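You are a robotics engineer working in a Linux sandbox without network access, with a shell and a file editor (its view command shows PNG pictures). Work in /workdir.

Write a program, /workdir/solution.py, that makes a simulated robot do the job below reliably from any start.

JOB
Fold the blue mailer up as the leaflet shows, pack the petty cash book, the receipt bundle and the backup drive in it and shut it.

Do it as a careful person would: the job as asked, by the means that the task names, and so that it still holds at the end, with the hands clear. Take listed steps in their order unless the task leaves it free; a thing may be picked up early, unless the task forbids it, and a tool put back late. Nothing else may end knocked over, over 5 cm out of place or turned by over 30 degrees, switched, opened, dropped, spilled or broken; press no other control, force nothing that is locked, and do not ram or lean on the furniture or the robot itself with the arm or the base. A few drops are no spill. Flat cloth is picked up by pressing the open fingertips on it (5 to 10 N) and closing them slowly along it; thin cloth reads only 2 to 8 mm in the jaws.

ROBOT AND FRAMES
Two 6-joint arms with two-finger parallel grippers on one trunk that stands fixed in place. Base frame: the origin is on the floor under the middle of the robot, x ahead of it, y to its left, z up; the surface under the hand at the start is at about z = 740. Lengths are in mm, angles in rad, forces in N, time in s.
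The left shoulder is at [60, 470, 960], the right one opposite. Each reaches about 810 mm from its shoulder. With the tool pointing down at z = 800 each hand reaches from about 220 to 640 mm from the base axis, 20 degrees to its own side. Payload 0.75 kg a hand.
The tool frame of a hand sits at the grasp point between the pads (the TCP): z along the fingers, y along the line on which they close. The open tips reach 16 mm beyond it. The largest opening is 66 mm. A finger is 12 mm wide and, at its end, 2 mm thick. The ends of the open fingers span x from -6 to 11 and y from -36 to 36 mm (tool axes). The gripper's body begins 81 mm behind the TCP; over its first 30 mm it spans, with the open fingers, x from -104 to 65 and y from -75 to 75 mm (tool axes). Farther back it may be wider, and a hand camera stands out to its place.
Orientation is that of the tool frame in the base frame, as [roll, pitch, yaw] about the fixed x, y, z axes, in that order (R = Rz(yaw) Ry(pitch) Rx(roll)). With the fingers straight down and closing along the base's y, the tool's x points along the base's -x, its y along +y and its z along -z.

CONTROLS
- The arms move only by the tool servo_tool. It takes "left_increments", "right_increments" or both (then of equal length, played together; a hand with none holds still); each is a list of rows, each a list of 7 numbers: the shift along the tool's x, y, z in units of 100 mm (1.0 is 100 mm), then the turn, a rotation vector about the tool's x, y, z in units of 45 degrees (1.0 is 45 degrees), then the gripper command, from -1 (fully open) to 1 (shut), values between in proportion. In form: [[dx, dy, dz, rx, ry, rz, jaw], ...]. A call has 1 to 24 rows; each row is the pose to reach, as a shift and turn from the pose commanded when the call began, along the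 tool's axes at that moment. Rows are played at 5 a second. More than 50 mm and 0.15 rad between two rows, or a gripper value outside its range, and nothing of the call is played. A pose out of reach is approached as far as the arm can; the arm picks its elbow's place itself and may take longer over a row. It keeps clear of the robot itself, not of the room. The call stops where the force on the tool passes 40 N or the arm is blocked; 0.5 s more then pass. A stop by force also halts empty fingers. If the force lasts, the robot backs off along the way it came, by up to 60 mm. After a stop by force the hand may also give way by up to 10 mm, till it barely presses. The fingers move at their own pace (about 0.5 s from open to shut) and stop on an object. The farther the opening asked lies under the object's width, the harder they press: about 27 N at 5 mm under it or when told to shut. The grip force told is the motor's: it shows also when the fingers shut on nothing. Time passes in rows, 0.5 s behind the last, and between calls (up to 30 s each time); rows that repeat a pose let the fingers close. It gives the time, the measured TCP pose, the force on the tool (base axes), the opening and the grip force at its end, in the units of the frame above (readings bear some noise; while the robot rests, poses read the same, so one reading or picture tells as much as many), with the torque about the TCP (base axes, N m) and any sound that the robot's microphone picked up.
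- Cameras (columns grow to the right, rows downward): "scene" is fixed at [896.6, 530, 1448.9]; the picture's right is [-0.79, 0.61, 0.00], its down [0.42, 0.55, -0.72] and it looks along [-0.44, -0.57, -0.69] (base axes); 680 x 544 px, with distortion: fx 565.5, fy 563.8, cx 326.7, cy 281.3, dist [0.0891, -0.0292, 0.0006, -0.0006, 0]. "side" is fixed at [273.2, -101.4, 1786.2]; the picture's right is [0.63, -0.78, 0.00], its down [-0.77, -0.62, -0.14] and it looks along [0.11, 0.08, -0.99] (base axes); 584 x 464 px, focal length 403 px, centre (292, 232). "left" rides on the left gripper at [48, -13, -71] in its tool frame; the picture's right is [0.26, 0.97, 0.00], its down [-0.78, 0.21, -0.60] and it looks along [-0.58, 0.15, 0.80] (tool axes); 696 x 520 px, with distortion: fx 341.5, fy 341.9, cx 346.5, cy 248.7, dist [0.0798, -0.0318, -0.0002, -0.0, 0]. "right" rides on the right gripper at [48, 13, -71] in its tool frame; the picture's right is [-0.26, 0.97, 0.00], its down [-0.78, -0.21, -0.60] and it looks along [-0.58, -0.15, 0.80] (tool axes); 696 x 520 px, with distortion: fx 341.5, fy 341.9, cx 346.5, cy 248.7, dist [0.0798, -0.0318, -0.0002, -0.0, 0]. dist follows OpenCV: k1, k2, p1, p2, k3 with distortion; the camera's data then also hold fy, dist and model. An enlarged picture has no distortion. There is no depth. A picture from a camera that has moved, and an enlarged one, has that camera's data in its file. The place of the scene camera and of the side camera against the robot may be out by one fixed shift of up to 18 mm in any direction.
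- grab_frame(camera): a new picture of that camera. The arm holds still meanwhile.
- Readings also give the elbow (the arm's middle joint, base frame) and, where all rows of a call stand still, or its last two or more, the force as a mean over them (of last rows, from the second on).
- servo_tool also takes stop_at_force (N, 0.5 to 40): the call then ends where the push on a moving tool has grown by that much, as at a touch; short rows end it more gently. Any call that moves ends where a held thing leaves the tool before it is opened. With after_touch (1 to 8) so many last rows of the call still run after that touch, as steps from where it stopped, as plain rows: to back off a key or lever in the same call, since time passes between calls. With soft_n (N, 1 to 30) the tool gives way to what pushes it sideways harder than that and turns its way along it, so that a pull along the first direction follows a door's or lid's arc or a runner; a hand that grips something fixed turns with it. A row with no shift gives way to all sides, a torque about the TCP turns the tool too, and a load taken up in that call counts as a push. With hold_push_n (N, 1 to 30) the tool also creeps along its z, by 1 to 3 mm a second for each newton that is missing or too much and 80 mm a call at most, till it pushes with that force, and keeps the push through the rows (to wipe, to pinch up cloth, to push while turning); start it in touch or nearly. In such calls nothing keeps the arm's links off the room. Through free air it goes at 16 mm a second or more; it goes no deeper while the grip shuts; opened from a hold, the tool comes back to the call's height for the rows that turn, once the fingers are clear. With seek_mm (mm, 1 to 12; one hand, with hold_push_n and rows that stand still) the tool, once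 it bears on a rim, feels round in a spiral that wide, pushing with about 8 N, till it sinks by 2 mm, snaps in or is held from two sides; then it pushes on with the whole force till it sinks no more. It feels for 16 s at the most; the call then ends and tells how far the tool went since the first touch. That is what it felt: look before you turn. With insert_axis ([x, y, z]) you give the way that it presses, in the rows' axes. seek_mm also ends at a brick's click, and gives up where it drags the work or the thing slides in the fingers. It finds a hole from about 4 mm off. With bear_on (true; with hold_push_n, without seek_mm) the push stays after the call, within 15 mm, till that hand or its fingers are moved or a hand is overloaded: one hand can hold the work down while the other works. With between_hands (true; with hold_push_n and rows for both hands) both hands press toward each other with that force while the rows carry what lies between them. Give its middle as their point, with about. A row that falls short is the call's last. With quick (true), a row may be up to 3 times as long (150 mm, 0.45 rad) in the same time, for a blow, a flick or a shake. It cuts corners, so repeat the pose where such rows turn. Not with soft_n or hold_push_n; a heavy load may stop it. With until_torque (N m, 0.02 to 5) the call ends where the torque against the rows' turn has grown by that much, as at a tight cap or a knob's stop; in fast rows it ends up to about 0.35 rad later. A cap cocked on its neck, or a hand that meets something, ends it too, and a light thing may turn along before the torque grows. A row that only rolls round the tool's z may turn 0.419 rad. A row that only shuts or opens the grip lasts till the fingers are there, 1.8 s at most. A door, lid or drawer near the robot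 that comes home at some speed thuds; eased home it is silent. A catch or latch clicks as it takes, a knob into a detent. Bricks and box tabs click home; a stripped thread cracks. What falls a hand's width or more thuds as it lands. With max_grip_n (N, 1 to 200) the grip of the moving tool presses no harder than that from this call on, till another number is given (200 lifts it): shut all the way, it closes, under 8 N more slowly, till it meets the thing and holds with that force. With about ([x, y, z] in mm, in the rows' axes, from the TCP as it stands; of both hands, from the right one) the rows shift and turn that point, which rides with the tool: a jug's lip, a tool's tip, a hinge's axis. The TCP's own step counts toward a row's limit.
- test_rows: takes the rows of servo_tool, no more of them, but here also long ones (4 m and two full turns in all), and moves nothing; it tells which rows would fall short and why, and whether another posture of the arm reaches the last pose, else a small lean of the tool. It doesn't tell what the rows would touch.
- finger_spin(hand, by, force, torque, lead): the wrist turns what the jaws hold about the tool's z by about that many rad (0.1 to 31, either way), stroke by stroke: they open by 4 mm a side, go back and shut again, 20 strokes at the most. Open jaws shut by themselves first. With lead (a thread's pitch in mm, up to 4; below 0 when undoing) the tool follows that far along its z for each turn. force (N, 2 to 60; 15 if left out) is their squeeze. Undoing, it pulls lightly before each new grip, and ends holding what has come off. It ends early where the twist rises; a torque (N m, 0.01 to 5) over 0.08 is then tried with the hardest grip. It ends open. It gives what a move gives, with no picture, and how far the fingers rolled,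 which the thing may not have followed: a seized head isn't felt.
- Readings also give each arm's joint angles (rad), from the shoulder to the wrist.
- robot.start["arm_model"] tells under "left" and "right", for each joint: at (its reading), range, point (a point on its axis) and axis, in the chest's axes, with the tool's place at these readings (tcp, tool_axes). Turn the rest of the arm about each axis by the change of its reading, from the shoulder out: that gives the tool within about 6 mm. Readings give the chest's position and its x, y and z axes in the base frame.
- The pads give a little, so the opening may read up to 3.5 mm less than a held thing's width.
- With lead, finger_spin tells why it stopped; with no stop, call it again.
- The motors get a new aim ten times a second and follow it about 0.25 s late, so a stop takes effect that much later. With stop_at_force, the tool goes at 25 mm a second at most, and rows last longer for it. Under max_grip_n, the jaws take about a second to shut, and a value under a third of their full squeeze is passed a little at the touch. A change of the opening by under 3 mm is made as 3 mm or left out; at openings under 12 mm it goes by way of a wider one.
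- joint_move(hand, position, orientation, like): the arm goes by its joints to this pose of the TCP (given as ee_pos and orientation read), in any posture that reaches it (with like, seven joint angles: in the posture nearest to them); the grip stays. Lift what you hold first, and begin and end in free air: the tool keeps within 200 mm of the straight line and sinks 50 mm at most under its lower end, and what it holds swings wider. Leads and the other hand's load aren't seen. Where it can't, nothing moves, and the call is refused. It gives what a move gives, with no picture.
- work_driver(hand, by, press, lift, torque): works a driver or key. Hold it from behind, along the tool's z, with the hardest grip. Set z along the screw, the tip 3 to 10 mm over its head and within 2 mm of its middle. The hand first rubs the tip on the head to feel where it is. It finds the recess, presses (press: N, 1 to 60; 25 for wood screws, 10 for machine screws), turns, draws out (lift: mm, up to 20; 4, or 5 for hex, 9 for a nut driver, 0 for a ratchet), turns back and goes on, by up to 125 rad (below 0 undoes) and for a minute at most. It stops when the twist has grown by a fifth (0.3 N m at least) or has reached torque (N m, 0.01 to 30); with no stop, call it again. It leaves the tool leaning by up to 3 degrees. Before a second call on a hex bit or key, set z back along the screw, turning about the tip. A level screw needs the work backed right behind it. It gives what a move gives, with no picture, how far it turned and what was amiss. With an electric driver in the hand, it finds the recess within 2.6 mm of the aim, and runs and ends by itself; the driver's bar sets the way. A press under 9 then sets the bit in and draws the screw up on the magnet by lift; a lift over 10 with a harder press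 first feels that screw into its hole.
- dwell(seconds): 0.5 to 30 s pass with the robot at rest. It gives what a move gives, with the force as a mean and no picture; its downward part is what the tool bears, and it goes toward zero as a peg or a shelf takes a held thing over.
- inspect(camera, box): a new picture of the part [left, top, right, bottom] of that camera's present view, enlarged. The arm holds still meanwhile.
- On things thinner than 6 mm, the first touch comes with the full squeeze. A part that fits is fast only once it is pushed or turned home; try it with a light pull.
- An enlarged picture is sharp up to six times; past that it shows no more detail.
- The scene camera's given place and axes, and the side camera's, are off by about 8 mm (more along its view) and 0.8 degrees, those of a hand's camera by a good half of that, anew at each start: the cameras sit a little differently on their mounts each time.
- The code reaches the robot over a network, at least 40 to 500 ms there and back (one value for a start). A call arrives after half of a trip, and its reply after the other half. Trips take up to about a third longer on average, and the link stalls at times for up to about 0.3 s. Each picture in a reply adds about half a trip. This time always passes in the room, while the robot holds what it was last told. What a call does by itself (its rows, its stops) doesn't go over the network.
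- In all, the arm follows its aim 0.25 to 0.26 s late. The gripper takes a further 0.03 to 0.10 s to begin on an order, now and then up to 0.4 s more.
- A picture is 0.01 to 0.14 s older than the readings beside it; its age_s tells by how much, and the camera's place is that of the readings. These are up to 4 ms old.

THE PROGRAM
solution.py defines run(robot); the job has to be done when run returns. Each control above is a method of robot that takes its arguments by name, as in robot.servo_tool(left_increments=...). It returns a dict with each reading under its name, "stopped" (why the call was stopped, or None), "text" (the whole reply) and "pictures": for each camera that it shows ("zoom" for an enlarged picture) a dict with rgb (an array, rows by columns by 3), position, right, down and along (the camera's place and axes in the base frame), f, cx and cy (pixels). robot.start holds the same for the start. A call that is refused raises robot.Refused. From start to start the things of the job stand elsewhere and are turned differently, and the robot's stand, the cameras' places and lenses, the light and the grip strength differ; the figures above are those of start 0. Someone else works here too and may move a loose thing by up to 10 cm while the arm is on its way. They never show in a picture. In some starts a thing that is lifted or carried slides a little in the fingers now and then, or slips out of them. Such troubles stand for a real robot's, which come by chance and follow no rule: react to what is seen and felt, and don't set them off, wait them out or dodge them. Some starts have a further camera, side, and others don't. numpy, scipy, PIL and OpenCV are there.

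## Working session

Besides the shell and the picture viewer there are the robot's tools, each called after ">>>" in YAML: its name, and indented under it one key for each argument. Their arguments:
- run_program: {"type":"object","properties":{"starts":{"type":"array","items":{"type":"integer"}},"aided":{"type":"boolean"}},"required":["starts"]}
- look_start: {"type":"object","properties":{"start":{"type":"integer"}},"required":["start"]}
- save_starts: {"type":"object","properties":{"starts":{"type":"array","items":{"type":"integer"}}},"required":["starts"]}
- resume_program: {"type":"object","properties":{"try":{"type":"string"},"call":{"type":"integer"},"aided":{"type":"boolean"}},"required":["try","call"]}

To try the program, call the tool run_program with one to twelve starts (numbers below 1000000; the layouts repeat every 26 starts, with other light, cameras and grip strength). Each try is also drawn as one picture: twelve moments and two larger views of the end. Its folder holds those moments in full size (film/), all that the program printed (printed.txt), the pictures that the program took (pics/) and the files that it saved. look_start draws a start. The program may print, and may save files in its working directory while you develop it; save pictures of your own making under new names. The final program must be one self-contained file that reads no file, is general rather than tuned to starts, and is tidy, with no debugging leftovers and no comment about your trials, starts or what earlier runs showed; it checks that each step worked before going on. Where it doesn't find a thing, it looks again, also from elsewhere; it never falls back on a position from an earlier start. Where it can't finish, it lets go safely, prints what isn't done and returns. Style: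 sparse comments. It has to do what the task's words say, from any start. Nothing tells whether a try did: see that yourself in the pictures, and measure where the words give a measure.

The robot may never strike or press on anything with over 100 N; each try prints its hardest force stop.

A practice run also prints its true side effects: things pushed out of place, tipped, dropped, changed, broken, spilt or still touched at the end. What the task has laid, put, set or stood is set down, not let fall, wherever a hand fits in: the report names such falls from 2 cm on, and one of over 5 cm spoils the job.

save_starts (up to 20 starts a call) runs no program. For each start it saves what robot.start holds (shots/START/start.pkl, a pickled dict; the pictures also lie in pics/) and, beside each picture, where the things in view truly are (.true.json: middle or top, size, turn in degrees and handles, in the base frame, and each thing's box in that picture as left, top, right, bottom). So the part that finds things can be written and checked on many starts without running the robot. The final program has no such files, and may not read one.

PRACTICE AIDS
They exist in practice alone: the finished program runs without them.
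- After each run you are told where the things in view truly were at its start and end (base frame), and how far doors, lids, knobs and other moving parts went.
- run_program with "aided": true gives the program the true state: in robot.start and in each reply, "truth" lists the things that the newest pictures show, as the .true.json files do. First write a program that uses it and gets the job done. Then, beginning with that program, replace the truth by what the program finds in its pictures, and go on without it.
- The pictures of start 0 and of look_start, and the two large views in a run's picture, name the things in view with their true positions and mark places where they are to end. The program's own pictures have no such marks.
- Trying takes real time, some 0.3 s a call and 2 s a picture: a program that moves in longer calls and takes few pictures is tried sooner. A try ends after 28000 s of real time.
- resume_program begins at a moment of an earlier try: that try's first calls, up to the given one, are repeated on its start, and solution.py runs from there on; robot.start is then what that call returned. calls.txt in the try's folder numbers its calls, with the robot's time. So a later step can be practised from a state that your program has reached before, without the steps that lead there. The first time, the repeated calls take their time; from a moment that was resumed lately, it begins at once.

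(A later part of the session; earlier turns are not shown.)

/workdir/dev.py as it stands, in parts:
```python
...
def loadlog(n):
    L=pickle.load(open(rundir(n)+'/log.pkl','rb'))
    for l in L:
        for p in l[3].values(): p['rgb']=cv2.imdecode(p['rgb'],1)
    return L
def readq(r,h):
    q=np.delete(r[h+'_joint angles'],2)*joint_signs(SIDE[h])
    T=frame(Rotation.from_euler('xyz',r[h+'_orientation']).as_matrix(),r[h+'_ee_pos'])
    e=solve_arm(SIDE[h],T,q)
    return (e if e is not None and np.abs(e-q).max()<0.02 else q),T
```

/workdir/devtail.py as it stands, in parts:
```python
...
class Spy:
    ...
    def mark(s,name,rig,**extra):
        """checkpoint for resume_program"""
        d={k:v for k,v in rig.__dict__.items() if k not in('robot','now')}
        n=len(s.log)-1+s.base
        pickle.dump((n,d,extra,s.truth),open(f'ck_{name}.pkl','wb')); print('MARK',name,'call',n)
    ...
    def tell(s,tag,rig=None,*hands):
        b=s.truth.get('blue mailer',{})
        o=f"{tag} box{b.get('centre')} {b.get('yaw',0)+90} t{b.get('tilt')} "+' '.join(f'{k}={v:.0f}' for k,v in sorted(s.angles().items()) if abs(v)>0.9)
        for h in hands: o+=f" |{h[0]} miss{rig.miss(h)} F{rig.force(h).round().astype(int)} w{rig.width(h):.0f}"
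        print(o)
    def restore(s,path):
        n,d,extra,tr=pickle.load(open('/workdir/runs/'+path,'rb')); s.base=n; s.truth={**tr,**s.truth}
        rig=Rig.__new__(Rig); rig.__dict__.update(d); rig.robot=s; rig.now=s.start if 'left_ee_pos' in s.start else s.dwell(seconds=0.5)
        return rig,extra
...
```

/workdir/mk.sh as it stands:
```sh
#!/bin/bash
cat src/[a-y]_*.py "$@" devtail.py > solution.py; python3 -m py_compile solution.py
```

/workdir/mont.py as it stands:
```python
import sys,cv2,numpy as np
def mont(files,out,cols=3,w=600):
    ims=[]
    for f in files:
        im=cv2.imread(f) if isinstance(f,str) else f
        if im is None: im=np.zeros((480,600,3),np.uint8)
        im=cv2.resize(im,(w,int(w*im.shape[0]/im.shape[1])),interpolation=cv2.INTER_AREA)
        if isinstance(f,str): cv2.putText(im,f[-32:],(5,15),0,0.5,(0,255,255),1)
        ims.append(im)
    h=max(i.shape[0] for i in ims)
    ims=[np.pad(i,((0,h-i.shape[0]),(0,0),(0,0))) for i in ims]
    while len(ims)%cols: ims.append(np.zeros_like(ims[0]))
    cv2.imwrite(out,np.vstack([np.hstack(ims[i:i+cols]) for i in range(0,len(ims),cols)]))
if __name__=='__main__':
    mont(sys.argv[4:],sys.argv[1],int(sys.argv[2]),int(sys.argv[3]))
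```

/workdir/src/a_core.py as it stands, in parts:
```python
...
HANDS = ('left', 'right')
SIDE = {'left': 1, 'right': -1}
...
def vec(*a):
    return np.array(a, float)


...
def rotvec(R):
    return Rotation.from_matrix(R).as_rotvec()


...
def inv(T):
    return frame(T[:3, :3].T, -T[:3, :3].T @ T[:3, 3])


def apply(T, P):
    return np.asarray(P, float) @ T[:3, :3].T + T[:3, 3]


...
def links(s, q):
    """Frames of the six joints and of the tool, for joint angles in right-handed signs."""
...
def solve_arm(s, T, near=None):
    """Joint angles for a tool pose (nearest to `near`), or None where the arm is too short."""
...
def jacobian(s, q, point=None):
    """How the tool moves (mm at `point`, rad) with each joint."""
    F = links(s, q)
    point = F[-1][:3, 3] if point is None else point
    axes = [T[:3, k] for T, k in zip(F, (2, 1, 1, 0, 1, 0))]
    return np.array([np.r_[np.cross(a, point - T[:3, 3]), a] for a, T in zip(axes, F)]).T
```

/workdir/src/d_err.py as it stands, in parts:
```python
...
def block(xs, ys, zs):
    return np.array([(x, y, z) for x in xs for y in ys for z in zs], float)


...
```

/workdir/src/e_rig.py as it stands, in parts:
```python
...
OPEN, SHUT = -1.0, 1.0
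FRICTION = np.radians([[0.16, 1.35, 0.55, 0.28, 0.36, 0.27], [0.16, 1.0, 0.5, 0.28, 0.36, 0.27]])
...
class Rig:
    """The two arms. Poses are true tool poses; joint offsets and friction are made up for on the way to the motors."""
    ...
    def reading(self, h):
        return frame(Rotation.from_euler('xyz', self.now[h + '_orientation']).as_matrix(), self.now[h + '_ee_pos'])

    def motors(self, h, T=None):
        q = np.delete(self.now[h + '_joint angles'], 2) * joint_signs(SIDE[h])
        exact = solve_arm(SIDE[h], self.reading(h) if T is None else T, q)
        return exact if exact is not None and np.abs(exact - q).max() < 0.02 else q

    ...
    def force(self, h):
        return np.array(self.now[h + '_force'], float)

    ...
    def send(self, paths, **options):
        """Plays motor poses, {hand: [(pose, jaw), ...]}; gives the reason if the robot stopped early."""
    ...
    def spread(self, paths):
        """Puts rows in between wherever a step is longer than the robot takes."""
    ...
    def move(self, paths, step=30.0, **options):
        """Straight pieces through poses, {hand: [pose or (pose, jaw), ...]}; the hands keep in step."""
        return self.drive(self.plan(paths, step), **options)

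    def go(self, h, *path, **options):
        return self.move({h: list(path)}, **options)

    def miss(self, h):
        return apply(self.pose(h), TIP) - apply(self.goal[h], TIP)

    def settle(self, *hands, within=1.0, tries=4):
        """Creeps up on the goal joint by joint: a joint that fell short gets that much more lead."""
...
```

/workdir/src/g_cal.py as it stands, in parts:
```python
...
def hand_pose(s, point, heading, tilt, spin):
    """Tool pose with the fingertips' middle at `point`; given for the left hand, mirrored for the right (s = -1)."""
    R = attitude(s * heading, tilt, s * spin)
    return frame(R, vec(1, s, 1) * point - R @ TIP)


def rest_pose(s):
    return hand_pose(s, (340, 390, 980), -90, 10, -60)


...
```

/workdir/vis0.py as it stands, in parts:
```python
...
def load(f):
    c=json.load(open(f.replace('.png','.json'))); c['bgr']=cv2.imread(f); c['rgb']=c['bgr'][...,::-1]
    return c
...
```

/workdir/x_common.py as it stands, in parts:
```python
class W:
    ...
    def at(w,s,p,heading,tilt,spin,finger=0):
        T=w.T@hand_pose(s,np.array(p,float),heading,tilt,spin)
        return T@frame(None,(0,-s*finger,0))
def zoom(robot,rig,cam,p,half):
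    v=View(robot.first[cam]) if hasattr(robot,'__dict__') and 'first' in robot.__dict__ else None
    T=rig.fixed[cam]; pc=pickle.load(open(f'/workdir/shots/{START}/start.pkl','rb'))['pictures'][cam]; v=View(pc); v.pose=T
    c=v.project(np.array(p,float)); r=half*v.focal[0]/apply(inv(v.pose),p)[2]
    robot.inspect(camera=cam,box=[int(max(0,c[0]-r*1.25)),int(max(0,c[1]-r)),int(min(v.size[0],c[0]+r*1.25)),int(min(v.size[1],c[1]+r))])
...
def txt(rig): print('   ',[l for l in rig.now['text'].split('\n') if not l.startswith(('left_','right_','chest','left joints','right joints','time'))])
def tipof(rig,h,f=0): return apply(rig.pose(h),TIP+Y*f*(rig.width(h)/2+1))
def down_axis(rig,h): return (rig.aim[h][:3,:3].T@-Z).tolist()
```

>>> resume_program:
  try: "007_start15"
  call: 47
  aided: true

```text
start 15: the program ran to its end; ended at 122 s after 21 calls; force stops 9, the hardest at 52 N; side effects: records is still touched; picture: runs/010_start15/film.png
truly, at the start (base frame, mm): blue mailer middle [335.0, 11.0, 741.0], turned -92.0 degrees; petty cash book middle [694.0, -173.0, 748.0], turned 175.0 degrees; blue mailer inside top [339.0, 10.0, 743.0], turned -92.0 degrees; receipt bundle middle [517.0, -294.0, 748.0], turned -155.0 degrees; backup drive middle [722.0, 280.0, 748.0], turned -37.0 degrees; blue mailer left outer wall middle [341.0, 153.0, 741.0], turned to 0.0 degrees (shut 90.0, open 0.0); blue mailer left wall top middle [342.0, 191.0, 741.0], turned to 0.0 degrees (shut 90.0, open 0.0); blue mailer right inner wall middle [327.0, -207.0, 741.0], turned to 0.0 degrees (shut 90.0, open 0.0); blue mailer right wall top middle [329.0, -170.0, 741.0], turned to 0.0 degrees (shut 90.0, open 0.0); blue mailer left front ear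 middle [241.0, 149.0, 741.0], turned to -0.0 degrees (shut 90.0, open 0.0); blue mailer left inner wall middle [344.0, 229.0, 741.0], turned to 0.0 degrees (shut 90.0, open 0.0); blue mailer right outer wall middle [330.0, -132.0, 741.0], turned to 0.0 degrees (shut 90.0, open 0.0); blue mailer right back ear middle [430.0, -128.0, 741.0], turned to 0.0 degrees (shut 90.0, open 0.0); blue mailer left back ear middle [440.0, 142.0, 741.0], turned to 0.0 degrees (shut 90.0, open 0.0); blue mailer front wall middle [235.0, 14.0, 741.0], turned to 0.0 degrees (shut 90.0, open 0.0); blue mailer back wall middle [437.0, 7.0, 741.0], turned to -0.0 degrees (shut 90.0, open 0.0)
truly, at the end (base frame, mm): blue mailer middle [338.0, 15.0, 742.0], turned -92.0 degrees; petty cash book middle [694.0, -173.0, 748.0], turned 175.0 degrees; blue mailer inside top [342.0, 15.0, 743.0], turned -92.0 degrees; receipt bundle middle [517.0, -294.0, 748.0], turned -155.0 degrees; backup drive middle [722.0, 280.0, 748.0], turned -37.0 degrees; blue mailer left inner wall middle [348.0, 233.0, 742.0], turned to -0.0 degrees (shut 90.0, open 0.0); blue mailer back wall middle [440.0, 11.0, 741.0], turned to -0.0 degrees (shut 90.0, open 0.0); blue mailer front wall middle [238.0, 20.0, 742.0], turned to 0.0 degrees (shut 90.0, open 0.0); blue mailer left wall top middle [346.0, 196.0, 742.0], turned to -0.0 degrees (shut 90.0, open 0.0); blue mailer right outer wall middle [332.0, -128.0, 742.0], turned to 0.0 degrees (shut 90.0, open 0.0); blue mailer left outer wall middle [345.0, 158.0, 742.0], turned to 0.0 degrees (shut 90.0, open 0.0); blue mailer right back ear middle [432.0, -124.0, 742.0], turned to 0.0 degrees (shut 90.0, open 0.0); blue mailer right front ear middle [233.0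, -115.0, 742.0], turned to 0.0 degrees (shut 90.0, open 0.0); blue mailer left back ear middle [444.0, 146.0, 742.0], turned to 0.0 degrees (shut 90.0, open 0.0); blue mailer left front ear middle [245.0, 155.0, 742.0], turned to 0.0 degrees (shut 90.0, open 0.0); blue mailer right wall top middle [331.0, -165.0, 742.0], turned to -0.0 degrees (shut 90.0, open 0.0)
truly, parts that move: blue mailer left outer wall turns from 90 (shut) to 0 (open) degrees: 0 at the start, 0 to 0 on the way, 0 at the end; blue mailer left wall top turns from 90 (shut) to 0 (open) degrees: 0 at the start, 0 to 0 on the way, -0 at the end; blue mailer right inner wall turns from 90 (shut) to 0 (open) degrees: 0 at the start, 0 to 0 on the way, 0 at the end; blue mailer right wall top turns from 90 (shut) to 0 (open) degrees: 0 at the start, 0 to 0 on the way, -0 at the end; blue mailer left front ear turns from 90 (shut) to 0 (open) degrees: -0 at the start, -0 to -0 on the way, 0 at the end; blue mailer left inner wall turns from 90 (shut) to 0 (open) degrees: 0 at the start, 0 to 0 on the way, -0 at the end; blue mailer right outer wall turns from 90 (shut) to 0 (open) degrees: 0 at the start, 0 to 0 on the way, 0 at the end; blue mailer right back ear turns from 90 (shut) to 0 (open) degrees: 0 at the start, 0 to 0 on the way, 0 at the end
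[-3.9 -1.9  0.6] [-2.4 -3.1 -3.5]
[-3.6 -1.9  0.6] [0.2 2.2 0.4]
[-3.4 -1.8  0.4] [ 1.8  1.9 -0.4]
[0. 0. 0.] [0. 0. 0.]
[0. 0. 0.] [0. 0. 0.]
pre box[336.0, 12.0, 742.0] -2.0 t0  |r miss[0. 0. 0.] F[-2 -2  0] w32
    ['stops so far: 1, the hardest at 40 N']
hold box[337.0, 14.0, 741.0] -2.0 t0  |r miss[ 0.5  6.2 -2.6] F[-2 -6 11] w32
[332.3  13.3 749.4]
MARK held call 53
4 [ -3.9 325.7   1. ] [-0.6  0.4  9.2] [ 0.2 -2.2  4. ]
1 [ -4.  325.5   1. ] [-0.9 -0.9  8.7] [0.4 0.  1.3]
-1 [ -3.9 325.6   1. ] [-1.4  0.   9.1] [ 0.1 -0.3  0.3]
-2 [ -3.8 325.5   1. ] [-1.5  0.1  8.9] [-0.9 -0.2  0.8]
shut box[338.0, 15.0, 741.0] -2.0 t0  |l miss[0. 0. 0.] F[-2  2 10] w57 |r miss[0. 0. 0.] F[-1  0  0] w32
    ['stops so far: 6, the hardest at 52 N', 'stopped in row 1 (left hand): the force on the tool passed its limit at 52 N (the readings are from after the stop); the commanded pose is now the measured one']
z0 [ -1.2 319.7   0.9] box[338.0, 15.0, 742.0] -2.0 t0  |l miss[0. 0. 0.] F[-2  1  9] w46
z2 [ -0.1 316.3   1.1] box[338.0, 15.0, 742.0] -2.0 t0  |l miss[0. 0. 0.] F[-1  1  9] w35
z4 [  0.8 312.3   0.9] box[338.0, 15.0, 742.0] -2.0 t0  |l miss[0. 0. 0.] F[-1  2  9] w23
z8 [  1.3 305.7   0.9] box[338.0, 15.0, 742.0] -2.0 t0  |l miss[1.4 2.9 0.1] F[-5 10 17] w15
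z16 [  0.1 294.3   8.1] box[338.0, 15.0, 742.0] -2.0 t0  |l miss[ 0.  -0.3 -2. ] F[-1 -1 -5] w0
z30 [ -0.2 291.9  22.1] box[338.0, 15.0, 742.0] -2.0 t0  |l miss[-0.2 -0.4 -2. ] F[ 0  0 -5] w0
z45 [ -0.9 288.7  37.2] box[338.0, 15.0, 742.0] -2.0 t0  |l miss[-0.9  0.5 -1.9] F[ 0  0 -5] w0
z60 [ -1.  282.6  51.1] box[338.0, 15.0, 742.0] -2.0 t0  |l miss[-1.  0. -3.] F[ 0  0 -5] w0
```

```bash
cd /workdir; cat > e7.py <<'E'
START=15
def experiment(robot):
    rig,x=robot.restore('007_start15/ck_cal.pkl'); w=W(x['place'])
    L,R='left','right'
    for h in HANDS: rig.friction[h]=FRICTION.copy()
    zoom(robot,rig,'side',(335,150,740),110)
    H=lambda z: w.at(-1,(0,0,z),-90,20,0)
    P=lambda v,z,t=10: w.at(1,(0,v,z),-90,t,0,34)
    rig.move({R:[(H(80),SHUT),H(12)],L:[P(264,80),P(264,12)]})
    print(rig.miss(L),rig.miss(R))
    for i in range(4):
        rig.settle(L,R,within=0.7,tries=1); print(rig.miss(L),rig.miss(R))
    robot.tell('pre',rig,R)
    rig.go(R,*[H(12)]*8,hold_push_n=8,insert_axis=down_axis(rig,R),bear_on=True); txt(rig); robot.tell('hold',rig,R); print(tipof(rig,R))
    robot.mark('held',rig,place=x['place'])
    for z in (4,1,0):
        rig.go(L,P(264,z),step=2); print(z,apply(inv(w.T),tipof(rig,L,1)),rig.force(L),rig.force(R))
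    rig.go(L,*[(P(264,0),SHUT)]*1,max_grip_n=5); robot.tell('shut',rig,L,R); txt(rig)
    for z in (2,4,8,16,30,45,60):
        rig.go(L,P(264-z*z/280,z),step=0.7 if z<5 else 3); robot.tell(f'z{z} {apply(inv(w.T),tipof(rig,L,1))}',rig,L)
    robot.grab_frame(camera='left');zoom(robot,rig,'scene',(335,200,770),110)
E
./mk.sh x_common.py e7.py
```

```text
(no output)
```

>>> resume_program:
  try: "007_start15"
  call: 47
  aided: true

```text
start 15: the program ran to its end; ended at 113 s after 19 calls; force stops 0; side effects: records is still touched; picture: runs/011_start15/film.png
truly, at the start (base frame, mm): blue mailer middle [335.0, 11.0, 741.0], turned -92.0 degrees; petty cash book middle [694.0, -173.0, 748.0], turned 175.0 degrees; blue mailer inside top [339.0, 10.0, 743.0], turned -92.0 degrees; receipt bundle middle [517.0, -294.0, 748.0], turned -155.0 degrees; backup drive middle [722.0, 280.0, 748.0], turned -37.0 degrees; blue mailer left outer wall middle [341.0, 153.0, 741.0], turned to 0.0 degrees (shut 90.0, open 0.0); blue mailer left wall top middle [342.0, 191.0, 741.0], turned to 0.0 degrees (shut 90.0, open 0.0); blue mailer right inner wall middle [327.0, -207.0, 741.0], turned to 0.0 degrees (shut 90.0, open 0.0); blue mailer right wall top middle [329.0, -170.0, 741.0], turned to 0.0 degrees (shut 90.0, open 0.0); blue mailer left front ear middle [241.0, 149.0, 741.0], turned to -0.0 degrees (shut 90.0, open 0.0); blue mailer left inner wall middle [344.0, 229.0, 741.0], turned to 0.0 degrees (shut 90.0, open 0.0); blue mailer right outer wall middle [330.0, -132.0, 741.0], turned to 0.0 degrees (shut 90.0, open 0.0); blue mailer right back ear middle [430.0, -128.0, 741.0], turned to 0.0 degrees (shut 90.0, open 0.0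); blue mailer left back ear middle [440.0, 142.0, 741.0], turned to 0.0 degrees (shut 90.0, open 0.0); blue mailer front wall middle [235.0, 14.0, 741.0], turned to 0.0 degrees (shut 90.0, open 0.0); blue mailer back wall middle [437.0, 7.0, 741.0], turned to -0.0 degrees (shut 90.0, open 0.0)
truly, at the end (base frame, mm): blue mailer middle [339.0, 7.0, 741.0], turned -92.0 degrees; petty cash book middle [694.0, -173.0, 748.0], turned 175.0 degrees; blue mailer inside top [343.0, 6.0, 743.0], turned -92.0 degrees; receipt bundle middle [517.0, -294.0, 748.0], turned -155.0 degrees; backup drive middle [722.0, 280.0, 748.0], turned -37.0 degrees; blue mailer left inner wall middle [345.0, 225.0, 742.0], turned to 0.0 degrees (shut 90.0, open 0.0); blue mailer left wall top middle [344.0, 187.0, 742.0], turned to 0.0 degrees (shut 90.0, open 0.0); blue mailer back wall middle [440.0, 4.0, 741.0], turned to 0.0 degrees (shut 90.0, open 0.0); blue mailer front wall middle [238.0, 10.0, 742.0], turned to 0.0 degrees (shut 90.0, open 0.0); blue mailer left outer wall middle [343.0, 150.0, 741.0], turned to 0.0 degrees (shut 90.0, open 0.0); blue mailer right outer wall middle [335.0, -136.0, 742.0], turned to 0.0 degrees (shut 90.0, open 0.0); blue mailer left back ear middle [442.0, 139.0, 742.0], turned to 0.0 degrees (shut 90.0, open 0.0); blue mailer left front ear middle [243.0, 144.0, 742.0], turned to 0.0 degrees (shut 90.0, open 0.0); blue mailer right back ear middle [435.0, -131.0, 742.0], turned to 0.0 degrees (shut 90.0, open 0.0); blue mailer right front ear middle [235.0, -125.0, 742.0], turned to 0.0 degrees (shut 90.0, open 0.0); blue mailer right wall top middle [334.0, -174.0, 742.0], turned to -0.0 degrees (shut 90.0, open 0.0)
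truly, parts that move: blue mailer left outer wall turns from 90 (shut) to 0 (open) degrees: 0 at the start, 0 to 0.1 on the way, 0 at the end; blue mailer left wall top turns from 90 (shut) to 0 (open) degrees: 0 at the start, 0 to 0.1 on the way, 0 at the end; blue mailer right inner wall turns from 90 (shut) to 0 (open) degrees: 0 at the start, 0 to 0 on the way, 0 at the end; blue mailer right wall top turns from 90 (shut) to 0 (open) degrees: 0 at the start, 0 to 0 on the way, -0 at the end; blue mailer left front ear turns from 90 (shut) to 0 (open) degrees: -0 at the start, -0 to -0 on the way, 0 at the end; blue mailer left inner wall turns from 90 (shut) to 0 (open) degrees: 0 at the start, 0 to 0.1 on the way, 0 at the end; blue mailer right outer wall turns from 90 (shut) to 0 (open) degrees: 0 at the start, 0 to 0 on the way, 0 at the end; blue mailer right back ear turns from 90 (shut) to 0 (open) degrees: 0 at the start, 0 to 0 on the way, 0 at the end
[-3.7 -0.3 -4. ] [-3.1 -4.6 -8.1]
[-1.4 -1.7 -4.1] [-0.7  0.4 -4.9]
[ 0.4  0.3 -0.5] [-0.  -1.  -4.5]
[ 0.4  0.4 -0.4] [-0.3  0.5 -0.4]
[ 0.4  0.4 -0.4] [-0.3  0.5 -0.4]
pre box[336.0, 11.0, 742.0] -2.0 t0  |r miss[-0.3  0.5 -0.4] F[ 6  7 -4] w0
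    []
hold box[336.0, 12.0, 741.0] -2.0 t0  |r miss[ 1.9  3.2 -8.8] F[-3 -7  9] w0
[333.6  10.4 743.2]
MARK held call 53
4 [ -2.7 262.5   1. ] [-0.4  2.4 10. ] [-4.4 -6.7  9.7]
1 [ -2.5 262.6   0.8] [-1.6  0.9 19.3] [-3.8 -5.1  9.8]
0 [ -2.6 262.3   0.8] [-10.1   5.5  17.8] [-4.1 -6.1  8.3]
shut box[337.0, 14.0, 741.0] -2.0 t0  |l miss[-1.5  2.2  0.3] F[-13  12  21] w58 |r miss[ 3.   4.4 -9. ] F[-4 -7  9] w0
    []
z2 [  0. 255.   3.] box[338.0, 13.0, 741.0] -2.0 t0  |l miss[ 0.1  1.8 -1. ] F[ 1  6 -4] w44
z4 [ -4.8 248.7   3.6] box[338.0, 7.0, 741.0] -2.0 t0  |l miss[-4.4  6.  -4.3] F[ 3  2 -4] w23
z8 [ -0.1 229.6  11.5] box[338.0, 6.0, 741.0] -2.0 t0  |l miss[-0.1 -1.6 -2.2] F[ 1  1 -4] w0
z16 [ -1.9 229.6  19.8] box[338.0, 6.0, 741.0] -2.0 t0  |l miss[-1.9 -0.9 -1.9] F[ 0  0 -5] w0
z30 [ -1.4 227.1  34.6] box[339.0, 6.0, 741.0] -2.0 t0  |l miss[-1.4 -1.1 -1.1] F[-1  0 -4] w0
z45 [ -1.1 224.2  49.1] box[339.0, 6.0, 741.0] -2.0 t0  |l miss[-1.1 -0.1 -1.6] F[ 0  1 -5] w0
z60 [ -1.6 218.9  64.6] box[339.0, 7.0, 741.0] -2.0 t0  |l miss[-1.6  0.3 -1.1] F[ 0  0 -5] w0
```

```bash
cd /workdir; cat > e8.py <<'E'
def experiment(robot):
    rig=Rig(robot); rng=np.random.default_rng(1); data=[]
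    for h in HANDS: rig.friction[h]=FRICTION*0
    rig.move({h:[rest_pose(SIDE[h])] for h in HANDS})
    for p,hd,t,sp in [((340,390,900),-90,10,-60),((330,260,830),-90,10,0),((330,260,830),-90,55,0),((330,150,830),-90,30,-90),((450,150,850),-90,20,-90),((560,170,830),-50,10,-60),((620,150,830),-40,35,-60),((620,330,830),0,10,-60),((500,400,830),0,0,-90),((300,400,830),0,0,-90),((330,150,950),-90,50,0),((330,150,830),-90,0,0)]:
        rig.move({h:[hand_pose(SIDE[h],vec(*p),hd,t,sp)] for h in HANDS})
        q0={h:solve_arm(SIDE[h],rig.aim[h],rig.motors(h)) for h in HANDS}; prev=dict(q0)
        sg=rng.choice([-1,1],6)
        for k,(n,amp) in enumerate(((8,1),(8,-1),(2,1),(2,-1))):
            paths={}
            for h in HANDS:
                q=q0[h]+amp*sg*np.radians([1.5,2,2,2,2,2])
                paths[h]=[(links(SIDE[h],prev[h]+(q-prev[h])*(i+1)/n)[-1],OPEN) for i in range(n)]; prev[h]=q
            st=rig.send(rig.spread(paths))
            if st: print(st); continue
            a={h:rig.motors(h) for h in HANDS}
            rig.now=robot.dwell(seconds=1.5)
            for h in HANDS: data.append((h,n,prev[h],amp*sg,a[h],rig.motors(h),rig.force(h),rig.now[h+'_moment']))
    pickle.dump(data,open('fric.pkl','wb'))
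E
./mk.sh x_common.py e8.py
```

```text
(no output)
```

>>> run_program:
  starts: [0,5,15]

```text
start 0: the program ran to its end; ended at 238 s after 109 calls; force stops 0; side effects: none; picture: runs/012_start0/film.png
truly, at the start (base frame, mm): blue mailer middle [327.0, 29.0, 741.0], turned -94.0 degrees; petty cash book middle [589.0, -198.0, 748.0], turned 42.0 degrees; blue mailer inside top [331.0, 28.0, 743.0], turned -94.0 degrees; receipt bundle middle [451.0, -220.0, 748.0], turned 59.0 degrees; backup drive middle [578.0, 288.0, 748.0], turned -13.0 degrees; blue mailer left back ear middle [437.0, 156.0, 741.0], turned to 0.0 degrees (shut 90.0, open 0.0); blue mailer left outer wall middle [338.0, 171.0, 741.0], turned to 0.0 degrees (shut 90.0, open 0.0); blue mailer left wall top middle [341.0, 209.0, 741.0], turned to 0.0 degrees (shut 90.0, open 0.0); blue mailer left inner wall middle [344.0, 246.0, 741.0], turned to 0.0 degrees (shut 90.0, open 0.0); blue mailer back wall middle [428.0, 21.0, 741.0], turned to -0.0 degrees (shut 90.0, open 0.0); blue mailer left lid wing middle [537.0, 136.0, 741.0], turned to 0.0 degrees (shut 90.0, open 0.0); blue mailer left front ear middle [238.0, 171.0, 741.0], turned to -0.0 degrees (shut 90.0, open 0.0); blue mailer lid middle [527.0, 14.0, 741.0], turned to 0.0 degrees (shut 90.0, open 0.0); blue mailer front wall middle [227.0, 36.0, 741.0], turned to 0.0 degrees (shut 90.0, open 0.0); blue mailer right front ear middle [218.0, -98.0, 741.0], turned to -0.0 degrees (shut 90.0, open 0.0); blue mailer right outer wall middle [317.0, -114.0, 741.0], turned to 0.0 degrees (shut 90.0, open 0.0)
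truly, at the end (base frame, mm): blue mailer middle [327.0, 29.0, 741.0], turned -94.0 degrees; petty cash book middle [589.0, -198.0, 748.0], turned 42.0 degrees; blue mailer inside top [331.0, 28.0, 743.0], turned -94.0 degrees; receipt bundle middle [451.0, -220.0, 748.0], turned 59.0 degrees; backup drive middle [578.0, 288.0, 748.0], turned -13.0 degrees; blue mailer left outer wall middle [338.0, 171.0, 741.0], turned to 0.0 degrees (shut 90.0, open 0.0); blue mailer right wall top middle [314.0, -152.0, 741.0], turned to 0.0 degrees (shut 90.0, open 0.0); blue mailer right outer wall middle [317.0, -114.0, 741.0], turned to 0.0 degrees (shut 90.0, open 0.0); blue mailer right inner wall middle [311.0, -189.0, 741.0], turned to 0.0 degrees (shut 90.0, open 0.0); blue mailer left wall top middle [341.0, 209.0, 741.0], turned to 0.0 degrees (shut 90.0, open 0.0); blue mailer left inner wall middle [344.0, 246.0, 741.0], turned to 0.0 degrees (shut 90.0, open 0.0); blue mailer right back ear middle [417.0, -113.0, 741.0], turned to 0.0 degrees (shut 90.0, open 0.0); blue mailer left front ear middle [238.0, 171.0, 741.0], turned to -0.0 degrees (shut 90.0, open 0.0); blue mailer left back ear middle [437.0, 156.0, 741.0], turned to 0.0 degrees (shut 90.0, open 0.0); blue mailer right front ear middle [218.0, -98.0, 741.0], turned to -0.0 degrees (shut 90.0, open 0.0); blue mailer front wall middle [227.0, 36.0, 741.0], turned to 0.0 degrees (shut 90.0, open 0.0)
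truly, parts that move: blue mailer left back ear turns from 90 (shut) to 0 (open) degrees: 0 at the start, 0 to 0 on the way, 0 at the end; blue mailer left outer wall turns from 90 (shut) to 0 (open) degrees: 0 at the start, 0 to 0 on the way, 0 at the end; blue mailer left wall top turns from 90 (shut) to 0 (open) degrees: 0 at the start, 0 to 0 on the way, 0 at the end; blue mailer left inner wall turns from 90 (shut) to 0 (open) degrees: 0 at the start, 0 to 0 on the way, 0 at the end; blue mailer back wall turns from 90 (shut) to 0 (open) degrees: -0 at the start, -0 to -0 on the way, -0 at the end; blue mailer left lid wing turns from 90 (shut) to 0 (open) degrees: 0 at the start, 0 to 0 on the way, 0 at the end; blue mailer left front ear turns from 90 (shut) to 0 (open) degrees: -0 at the start, -0 to -0 on the way, -0 at the end; blue mailer lid turns from 90 (shut) to 0 (open) degrees: 0 at the start, 0 to 0 on the way, 0 at the end

start 5: the program ran to its end; ended at 218 s after 109 calls; force stops 0; side effects: none; picture: runs/012_start5/film.png
truly, at the start (base frame, mm): blue mailer middle [324.0, 103.0, 741.0], turned -85.0 degrees; petty cash book middle [609.0, -144.0, 748.0], turned 82.0 degrees; blue mailer inside top [327.0, 104.0, 743.0], turned -85.0 degrees; receipt bundle middle [428.0, -277.0, 748.0], turned -16.0 degrees; backup drive middle [646.0, 255.0, 748.0], turned 68.0 degrees; blue mailer right front ear middle [237.0, -40.0, 741.0], turned to -0.0 degrees (shut 90.0, open 0.0); blue mailer right wall top middle [340.0, -77.0, 741.0], turned to 0.0 degrees (shut 90.0, open 0.0); blue mailer right outer wall middle [337.0, -39.0, 741.0], turned to 0.0 degrees (shut 90.0, open 0.0); blue mailer right inner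 wall middle [344.0, -114.0, 741.0], turned to 0.0 degrees (shut 90.0, open 0.0); blue mailer right back ear middle [435.0, -22.0, 741.0], turned to 0.0 degrees (shut 90.0, open 0.0); blue mailer front wall middle [223.0, 94.0, 741.0], turned to 0.0 degrees (shut 90.0, open 0.0); blue mailer back wall middle [424.0, 113.0, 741.0], turned to -0.0 degrees (shut 90.0, open 0.0); blue mailer right lid wing middle [535.0, -1.0, 741.0], turned to 0.0 degrees (shut 90.0, open 0.0); blue mailer left front ear middle [212.0, 229.0, 741.0], turned to -0.0 degrees (shut 90.0, open 0.0); blue mailer left outer wall middle [310.0, 246.0, 741.0], turned to 0.0 degrees (shut 90.0, open 0.0); blue mailer left wall top middle [307.0, 284.0, 741.0], turned to 0.0 degrees (shut 90.0, open 0.0)
truly, at the end (base frame, mm): blue mailer middle [324.0, 103.0, 741.0], turned -85.0 degrees; petty cash book middle [609.0, -144.0, 748.0], turned 82.0 degrees; blue mailer inside top [327.0, 104.0, 743.0], turned -85.0 degrees; receipt bundle middle [428.0, -277.0, 748.0], turned -16.0 degrees; backup drive middle [643.0, 313.0, 748.0], turned 69.0 degrees; blue mailer right inner wall middle [344.0, -114.0, 741.0], turned to 0.0 degrees (shut 90.0, open 0.0); blue mailer right wall top middle [340.0, -77.0, 741.0], turned to 0.0 degrees (shut 90.0, open 0.0); blue mailer left outer wall middle [310.0, 246.0, 741.0], turned to 0.0 degrees (shut 90.0, open 0.0); blue mailer back wall middle [424.0, 113.0, 741.0], turned to -0.0 degrees (shut 90.0, open 0.0); blue mailer right outer wall middle [337.0, -39.0, 741.0], turned to 0.0 degrees (shut 90.0, open 0.0); blue mailer left back ear middle [410.0, 247.0, 741.0], turned to 0.0 degrees (shut 90.0, open 0.0); blue mailer front wall middle [223.0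, 94.0, 741.0], turned to 0.0 degrees (shut 90.0, open 0.0); blue mailer left wall top middle [307.0, 284.0, 741.0], turned to 0.0 degrees (shut 90.0, open 0.0); blue mailer right front ear middle [237.0, -40.0, 741.0], turned to -0.0 degrees (shut 90.0, open 0.0); blue mailer left front ear middle [212.0, 229.0, 741.0], turned to -0.0 degrees (shut 90.0, open 0.0); blue mailer right back ear middle [435.0, -22.0, 741.0], turned to 0.0 degrees (shut 90.0, open 0.0)
truly, parts that move: blue mailer right front ear turns from 90 (shut) to 0 (open) degrees: -0 at the start, -0 to -0 on the way, -0 at the end; blue mailer right wall top turns from 90 (shut) to 0 (open) degrees: 0 at the start, 0 to 0 on the way, 0 at the end; blue mailer right outer wall turns from 90 (shut) to 0 (open) degrees: 0 at the start, 0 to 0 on the way, 0 at the end; blue mailer right inner wall turns from 90 (shut) to 0 (open) degrees: 0 at the start, 0 to 0 on the way, 0 at the end; blue mailer right back ear turns from 90 (shut) to 0 (open) degrees: 0 at the start, 0 to 0 on the way, 0 at the end; blue mailer front wall turns from 90 (shut) to 0 (open) degrees: 0 at the start, 0 to 0 on the way, 0 at the end; blue mailer back wall turns from 90 (shut) to 0 (open) degrees: -0 at the start, -0 to -0 on the way, -0 at the end; blue mailer right lid wing turns from 90 (shut) to 0 (open) degrees: 0 at the start, 0 to 0 on the way, 0 at the end

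start 15: the program ran to its end; ended at 220 s after 109 calls; force stops 0; side effects: none; picture: runs/012_start15/film.png
truly, at the start (base frame, mm): blue mailer middle [335.0, 11.0, 741.0], turned -92.0 degrees; petty cash book middle [694.0, -173.0, 748.0], turned 175.0 degrees; blue mailer inside top [339.0, 10.0, 743.0], turned -92.0 degrees; receipt bundle middle [517.0, -294.0, 748.0], turned -155.0 degrees; backup drive middle [722.0, 280.0, 748.0], turned -37.0 degrees; blue mailer left outer wall middle [341.0, 153.0, 741.0], turned to 0.0 degrees (shut 90.0, open 0.0); blue mailer left wall top middle [342.0, 191.0, 741.0], turned to 0.0 degrees (shut 90.0, open 0.0); blue mailer right inner wall middle [327.0, -207.0, 741.0], turned to 0.0 degrees (shut 90.0, open 0.0); blue mailer right wall top middle [329.0, -170.0, 741.0], turned to 0.0 degrees (shut 90.0, open 0.0); blue mailer left front ear middle [241.0, 149.0, 741.0], turned to -0.0 degrees (shut 90.0, open 0.0); blue mailer left inner wall middle [344.0, 229.0, 741.0], turned to 0.0 degrees (shut 90.0, open 0.0); blue mailer right outer wall middle [330.0, -132.0, 741.0], turned to 0.0 degrees (shut 90.0, open 0.0); blue mailer right back ear middle [430.0, -128.0, 741.0], turned to 0.0 degrees (shut 90.0, open 0.0); blue mailer left back ear middle [440.0, 142.0, 741.0], turned to 0.0 degrees (shut 90.0, open 0.0); blue mailer front wall middle [235.0, 14.0, 741.0], turned to 0.0 degrees (shut 90.0, open 0.0); blue mailer back wall middle [437.0, 7.0, 741.0], turned to -0.0 degrees (shut 90.0, open 0.0)
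truly, at the end (base frame, mm): blue mailer middle [335.0, 11.0, 741.0], turned -92.0 degrees; petty cash book middle [694.0, -173.0, 748.0], turned 175.0 degrees; blue mailer inside top [339.0, 10.0, 743.0], turned -92.0 degrees; receipt bundle middle [517.0, -294.0, 748.0], turned -155.0 degrees; backup drive middle [722.0, 280.0, 748.0], turned -37.0 degrees; blue mailer left outer wall middle [341.0, 153.0, 741.0], turned to 0.0 degrees (shut 90.0, open 0.0); blue mailer right wall top middle [329.0, -170.0, 741.0], turned to 0.0 degrees (shut 90.0, open 0.0); blue mailer right outer wall middle [330.0, -132.0, 741.0], turned to 0.0 degrees (shut 90.0, open 0.0); blue mailer left wall top middle [342.0, 191.0, 741.0], turned to 0.0 degrees (shut 90.0, open 0.0); blue mailer right inner wall middle [327.0, -207.0, 741.0], turned to 0.0 degrees (shut 90.0, open 0.0); blue mailer left inner wall middle [344.0, 229.0, 741.0], turned to 0.0 degrees (shut 90.0, open 0.0); blue mailer left front ear middle [241.0, 149.0, 741.0], turned to -0.0 degrees (shut 90.0, open 0.0); blue mailer right back ear middle [430.0, -128.0, 741.0], turned to 0.0 degrees (shut 90.0, open 0.0); blue mailer right front ear middle [231.0, -121.0, 741.0], turned to -0.0 degrees (shut 90.0, open 0.0); blue mailer left back ear middle [440.0, 142.0, 741.0], turned to 0.0 degrees (shut 90.0, open 0.0); blue mailer front wall middle [235.0, 14.0, 741.0], turned to 0.0 degrees (shut 90.0, open 0.0)
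truly, parts that move: blue mailer left outer wall turns from 90 (shut) to 0 (open) degrees: 0 at the start, 0 to 0 on the way, 0 at the end; blue mailer left wall top turns from 90 (shut) to 0 (open) degrees: 0 at the start, 0 to 0 on the way, 0 at the end; blue mailer right inner wall turns from 90 (shut) to 0 (open) degrees: 0 at the start, 0 to 0 on the way, 0 at the end; blue mailer right wall top turns from 90 (shut) to 0 (open) degrees: 0 at the start, 0 to 0 on the way, 0 at the end; blue mailer left front ear turns from 90 (shut) to 0 (open) degrees: -0 at the start, -0 to -0 on the way, -0 at the end; blue mailer left inner wall turns from 90 (shut) to 0 (open) degrees: 0 at the start, 0 to 0 on the way, 0 at the end; blue mailer right outer wall turns from 90 (shut) to 0 (open) degrees: 0 at the start, 0 to 0 on the way, 0 at the end; blue mailer right back ear turns from 90 (shut) to 0 (open) degrees: 0 at the start, 0 to 0 on the way, 0 at the end
```

```bash
cd /workdir; cat > fr3.py <<'E'
from dev import *
np.set_printoptions(precision=2)
for st in (0,5,15):
    D=pickle.load(open(f'runs/012_start{st}/fric.pkl','rb'))
    for h in HANDS:
        d=[x for x in D if x[0]==h]
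        if st==15 and h=='left':
            for i in range(0,len(d),4):
                a=[np.degrees(x[5]-x[2]) for x in d[i:i+4]]; sg=d[i][3]
                T=links(SIDE[h],d[i][2])[-1]
                print(T[:3,3].round(),'mid',(a[0]+a[1])/2,'half',-(a[0]-a[1])/2*sg,'fast',(-(a[2]-a[3])/2*sg)[:3],'creep',np.degrees(np.abs(d[i][5]-d[i][4]))[:3])
        A=np.array([[np.degrees(x[5]-x[2]) for x in d[i:i+4]] for i in range(0,len(d),4)]); S=np.array([x[3] for x in d[::4]])
        mid=(A[:,0]+A[:,1])/2; half=-(A[:,0]-A[:,1])/2*S
        print(st,h,'mid',mid.mean(0),mid.std(0),'half',half.mean(0),half.std(0))
E
python3 fr3.py
```

```text
0 left mid [-0.    0.19  0.13 -0.58 -0.08  0.36] [0.11 0.27 0.21 0.36 0.24 0.31] half [0.13 0.96 0.31 0.11 0.19 0.15] [0.1  0.14 0.13 0.22 0.15 0.21]
0 right mid [ 0.06  0.45  0.    0.65  0.25 -0.32] [0.1  0.32 0.15 0.28 0.22 0.31] half [0.15 0.97 0.38 0.19 0.21 0.16] [0.06 0.15 0.13 0.2  0.13 0.21]
5 left mid [-0.01  0.46 -0.01 -0.62  0.21  0.32] [0.11 0.3  0.15 0.28 0.18 0.32] half [0.12 0.92 0.26 0.1  0.28 0.2 ] [0.05 0.23 0.27 0.11 0.2  0.15]
5 right mid [-0.01  0.38  0.06  0.9   0.13 -0.54] [0.17 0.31 0.17 0.3  0.22 0.41] half [0.16 0.87 0.38 0.16 0.25 0.14] [0.06 0.18 0.11 0.14 0.08 0.18]
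[333. 391. 897.] mid [ 0.32  0.2   0.29 -1.02 -0.12  0.8 ] half [-0.03  0.91  0.23  0.13  0.02 -0.05] fast [0.11 1.05 0.3 ] creep [0.06 0.03 0.07]
[339. 263. 843.] mid [ 0.    0.16  0.02 -0.5  -0.    0.3 ] half [ 0.2   0.78  0.16  0.4   0.04 -0.18] fast [0.22 0.98 0.29] creep [0.03 0.06 0.11]
[339. 260. 841.] mid [-0.29  0.29  0.13 -0.91  0.47  0.18] half [0.12 1.07 0.25 0.26 0.31 0.36] fast [0.16 0.97 0.15] creep [0.05 0.02 0.09]
[308. 158. 848.] mid [ 0.08  0.15  0.06 -0.47  0.34  0.38] half [ 0.18  0.96  0.26  0.36  0.15 -0.21] fast [0.14 1.02 0.5 ] creep [0.02 0.03 0.02]
[478. 158. 895.] mid [ 0.01  0.07  0.26 -0.47 -0.02  0.15] half [0.16 1.06 0.14 0.15 0.2  0.14] fast [-0.08  1.07  0.29] creep [0.01 0.08 0.14]
[550. 151. 857.] mid [ 0.05  0.56 -0.16 -0.38  0.12  0.03] half [0.22 0.99 0.41 0.17 0.3  0.49] fast [0.02 1.52 0.69] creep [0.09 0.06 0.09]
[621. 166. 858.] mid [ 0.01  1.02 -0.3  -0.52  0.6   0.13] half [0.24 1.47 0.52 0.5  0.36 0.71] fast [ 0.14  1.17 -0.04] creep [0.04 0.09 0.02]
[632. 301. 880.] mid [ 0.05  0.8   0.12 -0.83 -0.05  0.24] half [ 0.09  1.33 -0.03  0.15  0.25  0.1 ] fast [0.09 1.11 0.08] creep [0.03 0.09 0.14]
[518. 412. 840.] mid [ 0.07  0.87  0.09 -1.18 -0.06  0.52] half [ 0.06  0.91  0.39  0.28  0.15 -0.02] fast [0.09 0.89 0.11] creep [0.12 0.   0.1 ]
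[297. 399. 848.] mid [ 0.02  0.15  0.08 -1.12 -0.1   0.61] half [0.23 0.86 0.38 0.05 0.29 0.05] fast [0.14 0.87 0.42] creep [0.   0.04 0.07]
[342. 148. 961.] mid [ 0.18  0.21 -0.02 -0.18  0.33  0.28] half [0.19 0.94 0.09 0.52 0.37 0.71] fast [-0.02  0.96  0.18] creep [0.05 0.02 0.1 ]
[331. 145. 840.] mid [-0.01  0.43 -0.05 -0.11  0.05 -0.01] half [ 0.08  1.05  0.32 -0.09  0.32  0.29] fast [0.2  1.07 0.28] creep [0.02 0.05 0.11]
15 left mid [ 0.04  0.41  0.04 -0.64  0.13  0.3 ] [0.13 0.31 0.16 0.35 0.23 0.23] half [0.14 1.03 0.26 0.24 0.23 0.2 ] [0.08 0.19 0.15 0.17 0.11 0.3 ]
15 right mid [ 0.06  0.34 -0.07  0.2   0.1  -0.08] [0.11 0.28 0.13 0.36 0.18 0.28] half [0.12 0.81 0.4  0.11 0.18 0.04] [0.07 0.15 0.16 0.18 0.14 0.14]
```

```bash
cd /workdir; cat > fr3.py <<'E'
from dev import *
np.set_printoptions(precision=2)
rows=[]
def grav(s,q):
    F=links(s,q); out=[]
    for p,n in ((F[2][:3,3],2),(F[4][:3,3],4),(apply(F[-1],(0,0,-110)),6),(apply(F[-1],(-100,0,-110)),6)):
        J=jacobian(s,q,p)[2].copy(); J[n:]=0; out.append(-J/1000)
    out[3]=out[3]-out[2]
    return np.array(out)
for st in (0,5,15):
    D=pickle.load(open(f'runs/012_start{st}/fric.pkl','rb'))
    for h in HANDS:
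        for i,x in enumerate([x for x in D if x[0]==h]):
            rows.append((st,h,i,x[1],np.degrees(x[5]-x[2]),x[3],grav(SIDE[h],x[2]),x[2],x[5]))
for j in range(6):
    for n in (8,2):
        R=[r for r in rows if r[3]==n]
        y=np.array([r[4][j] for r in R]); sg=np.array([r[5][j] for r in R]); G=np.array([r[6][:,j] for r in R])
        tg=G@vec(0.7,0.6,0.6,0.1)*9.81
        A=np.c_[tg,-sg,-sg*np.abs(tg),G[:,3]]
        c=np.linalg.lstsq(A,y,rcond=None)[0]; e=y-A@c
        E=e.reshape(3,-1)
        print(j,n,c,'tg',tg.mean().round(2),tg.std().round(2),'res',e.std().round(2),'corr',np.corrcoef(E)[[0,0,1],[1,2,2]])
# tool-frame residual
for st in (0,5,15):
  for h in HANDS:
    R=[r for r in rows if r[0]==st and r[1]==h]
    Ds=np.array([np.r_[(D:=inv(links(SIDE[h],r[7])[-1])@links(SIDE[h],r[8])[-1])[:3,3],np.degrees(rotvec(D[:3,:3]))] for r in R])
    print(st,h,Ds.mean(0),Ds.std(0))
E
python3 fr3.py
```

```text
0 8 [0.   0.14 0.   0.  ] tg 0.0 0.0 res 0.15 corr [0.51 0.46 0.43]
0 2 [0.   0.13 0.   0.  ] tg 0.0 0.0 res 0.16 corr [0.34 0.58 0.43]
1 8 [ 0.1   0.53  0.07 -2.81] tg 5.86 1.78 res 0.26 corr [0.42 0.51 0.57]
1 2 [ 0.11  0.52  0.08 -2.38] tg 5.86 1.78 res 0.26 corr [0.14 0.15 0.43]
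2 8 [ 0.03  0.33 -0.   -0.99] tg 2.98 0.54 res 0.25 corr [0.45 0.32 0.45]
2 2 [ 0.04  0.45 -0.05 -1.32] tg 2.98 0.54 res 0.31 corr [ 0.14 -0.12  0.22]
3 8 [-2.3   0.1   0.58 -5.55] tg -0.0 0.14 res 0.49 corr [0.72 0.54 0.43]
3 2 [-2.56  0.15  0.02 -4.85] tg -0.0 0.14 res 0.5 corr [0.83 0.58 0.6 ]
4 8 [-0.6   0.19  0.35  2.79] tg 0.06 0.16 res 0.27 corr [0.27 0.31 0.42]
4 2 [-0.52  0.25 -0.15  2.88] tg 0.06 0.16 res 0.32 corr [0.39 0.23 0.28]
5 8 [-1.35  0.09  2.98 -1.38] tg 0.0 0.03 res 0.5 corr [0.7  0.53 0.6 ]
5 2 [-1.94  0.13  2.07 -1.98] tg 0.0 0.03 res 0.48 corr [0.7  0.6  0.62]
0 left [ 0.27 -1.62  2.46  0.37 -0.12 -0.05] [3.97 3.06 7.56 0.79 0.79 0.28]
0 right [ 0.86  2.43  3.58 -0.65  0.11  0.14] [4.06 3.36 7.41 0.79 0.82 0.38]
5 left [ 0.72 -2.15  3.69  0.62  0.13 -0.13] [3.98 2.81 7.06 0.75 0.79 0.3 ]
5 right [ 0.66  2.43  3.33 -0.69 -0.05  0.12] [4.03 3.2  6.75 0.74 0.78 0.36]
15 left [ 0.78 -1.81  3.23  0.56  0.03 -0.2 ] [4.2  3.   7.53 0.76 0.85 0.32]
15 right [ 0.54  0.95  2.67 -0.25  0.1   0.02] [3.75 3.1  6.79 0.78 0.74 0.33]
```

```bash
cd /workdir; cat > fr4.py <<'E'
exec(open('fr3.py').read().split('for j in range(6)')[0])
keys=[(st,h) for st in (0,5,15) for h in HANDS]
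T0={}
for st in (0,5,15):
    L=loadlog(f'012_start{st}')
    for h in HANDS: T0[st,h]=readq(L[0][2],h); print(st,h,L[0][2][h+'_ee_pos'],L[0][2][h+'_orientation'])
Ji=[np.linalg.inv(jacobian(SIDE[r[1]],r[7])) for r in rows]; Rs=[links(SIDE[r[1]],r[7])[-1][:3,:3] for r in rows]
G=np.array([r[6] for r in rows]); S=np.array([r[5] for r in rows]); Yv=np.array([r[4] for r in rows]); K=np.array([keys.index(r[:2]) for r in rows])
M=np.array([np.degrees(J@np.block([[R,0*R],[0*R,R*np.pi/180]])) for J,R in zip(Ji,Rs)])
def parts(x):
    D=x[:36].reshape(6,6); m=np.r_[x[36:38],0.6,x[38]]; c,a,b=x[39:].reshape(3,6)
    tg=np.einsum('k,nkj->nj',m,G)*9.81
    return Yv-np.einsum('nij,nj->ni',M,D[K])-(c*tg-S*(a+b*np.abs(tg))),tg
pri=np.array([np.degrees(rotvec(T0[k][1][:3,:3].T@np.diag([-1.,1,-1]))) for k in keys])
f=least_squares(lambda x:np.r_[parts(x)[0].ravel()/0.15,(x[:36].reshape(6,6)[:,3:]-pri).ravel()/0.1,x[39:]/2,(x[36:39]-[.7,.6,.1])/.3],np.r_[np.zeros(36),.7,.6,.1,np.zeros(18)],loss='soft_l1')
print(f.x[:36].reshape(6,6)); print(pri); print(f.x[36:39]); np.set_printoptions(precision=3);print(f.x[39:].reshape(3,6)); e,tg=parts(f.x); print('res',e.std(0))
for k in range(6): print(keys[k],(e*S)[K==k].mean(0),e[K==k].mean(0))
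for j in range(6): print(j,np.corrcoef(e[:,j].reshape(3,-1))[[0,0,1],[1,2,2]],np.corrcoef(e[:-2,j],e[2:,j])[0,1],np.corrcoef(e[:-1,j],e[1:,j])[0,1])
P=np.array([(jacobian(SIDE[r[1]],r[7])@np.radians(x))[:3] for r,x in zip(rows,e)]); print(P.std(0))
E
python3 fr4.py
```

```text
0 left [391.6, 146.4, 977.9] [3.132, -0.011, 3.14]
0 right [266.8, -113.7, 1073.2] [-3.131, -0.005, 3.142]
5 left [262.0, 125.9, 1074.0] [3.133, -0.005, -3.141]
5 right [280.2, -73.9, 946.7] [-3.129, -0.007, -3.141]
15 left [327.8, 134.6, 996.6] [3.131, -0.005, 3.14]
15 right [365.3, -202.8, 1002.3] [-3.135, -0.011, 3.142]
[[-0.3  -0.91  0.5   0.16 -0.22  0.12]
 [-0.51  1.61  0.49 -0.33 -0.17 -0.15]
 [-0.67 -1.18  0.6   0.3  -0.11  0.12]
 [-0.27  1.47  1.09 -0.4  -0.2  -0.14]
 [-0.32 -1.1   0.6   0.29 -0.12  0.06]
 [-0.3   0.12  0.58 -0.02 -0.04 -0.12]]
[[ 0.55 -0.63 -0.09]
 [-0.61 -0.29  0.02]
 [ 0.49 -0.29  0.03]
 [-0.72 -0.4   0.04]
 [ 0.61 -0.29 -0.09]
 [-0.38 -0.63  0.03]]
[ 3.53 -1.02  1.21]
[[ 0.     0.083 -0.013 -0.434  0.28   0.028]
 [ 0.132  0.755  0.367  0.364  0.203  0.12 ]
 [-0.     0.05  -0.086 -0.335  0.019  0.193]]
res [0.15  0.268 0.272 0.371 0.32  0.363]
(0, 'left') [-0.002 -0.058  0.005  0.061  0.025  0.01 ] [ 0.014 -0.113  0.001 -0.046 -0.092  0.017]
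(0, 'right') [ 0.011 -0.024 -0.016 -0.008  0.014 -0.016] [-0.034  0.074  0.007  0.155  0.034 -0.039]
(5, 'left') [-0.003  0.063  0.076  0.019 -0.018  0.001] [-0.005  0.051 -0.015 -0.125  0.016  0.028]
(5, 'right') [-0.03   0.097 -0.009 -0.005  0.011  0.004] [-0.033 -0.071  0.025  0.211  0.029 -0.064]
(15, 'left') [ 0.01  -0.078  0.072 -0.062 -0.014 -0.011] [ 0.042 -0.005 -0.006 -0.088 -0.006 -0.003]
(15, 'right') [ 0.015  0.048 -0.038  0.037 -0.015  0.064] [ 0.002 -0.08  -0.054 -0.016  0.021  0.023]
0 [0.384 0.48  0.357] 0.24238229248039286 0.3306020121957376
1 [0.356 0.368 0.572] 0.39344233041158017 0.38065465747976435
2 [0.318 0.051 0.329] 0.07181116174898797 0.19830012204775355
3 [0.651 0.522 0.565] 0.44982265165036245 0.4764670095127639
4 [0.609 0.413 0.317] 0.29624835557186296 0.4683003277150585
5 [0.412 0.407 0.53 ] 0.29245833397966925 0.3620390679891588
[1.072 1.171 2.012]
```

```bash
cd /workdir; cat > fr5.py <<'E'
exec(open('fr3.py').read().split('for j in range(6)')[0])
for j in range(6):
    y=np.array([r[4][j]*(SIDE[r[1]] if j in(0,3,5) else 1) for r in rows]); sg=np.array([r[5][j]*(SIDE[r[1]] if j in(0,3,5) else 1) for r in rows])
    rr=np.array([np.linalg.norm((apply(links(SIDE[r[1]],r[7])[-1],(0,0,-130))-vec(60,470*SIDE[r[1]],0))[:2]) for r in rows])
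    x=(rr-400)/100
    A=np.c_[np.ones(len(y)),x,-sg,-sg*x]; c=np.linalg.lstsq(A,y,rcond=None)[0]; print(j,c,(y-A@c).std().round(2))
print(rr.min(),rr.max())
E
python3 fr5.py
```

```text
0 [-0.02 -0.01  0.13 -0.01] 0.16
1 [0.39 0.23 0.96 0.12] 0.25
2 [ 0.04 -0.06  0.33 -0.02] 0.28
3 [-0.62  0.06  0.14 -0.01] 0.4
4 [0.12 0.03 0.22 0.01] 0.31
5 [ 0.34 -0.13  0.16 -0.02] 0.36
242.81344548451474 568.8781580095367
```

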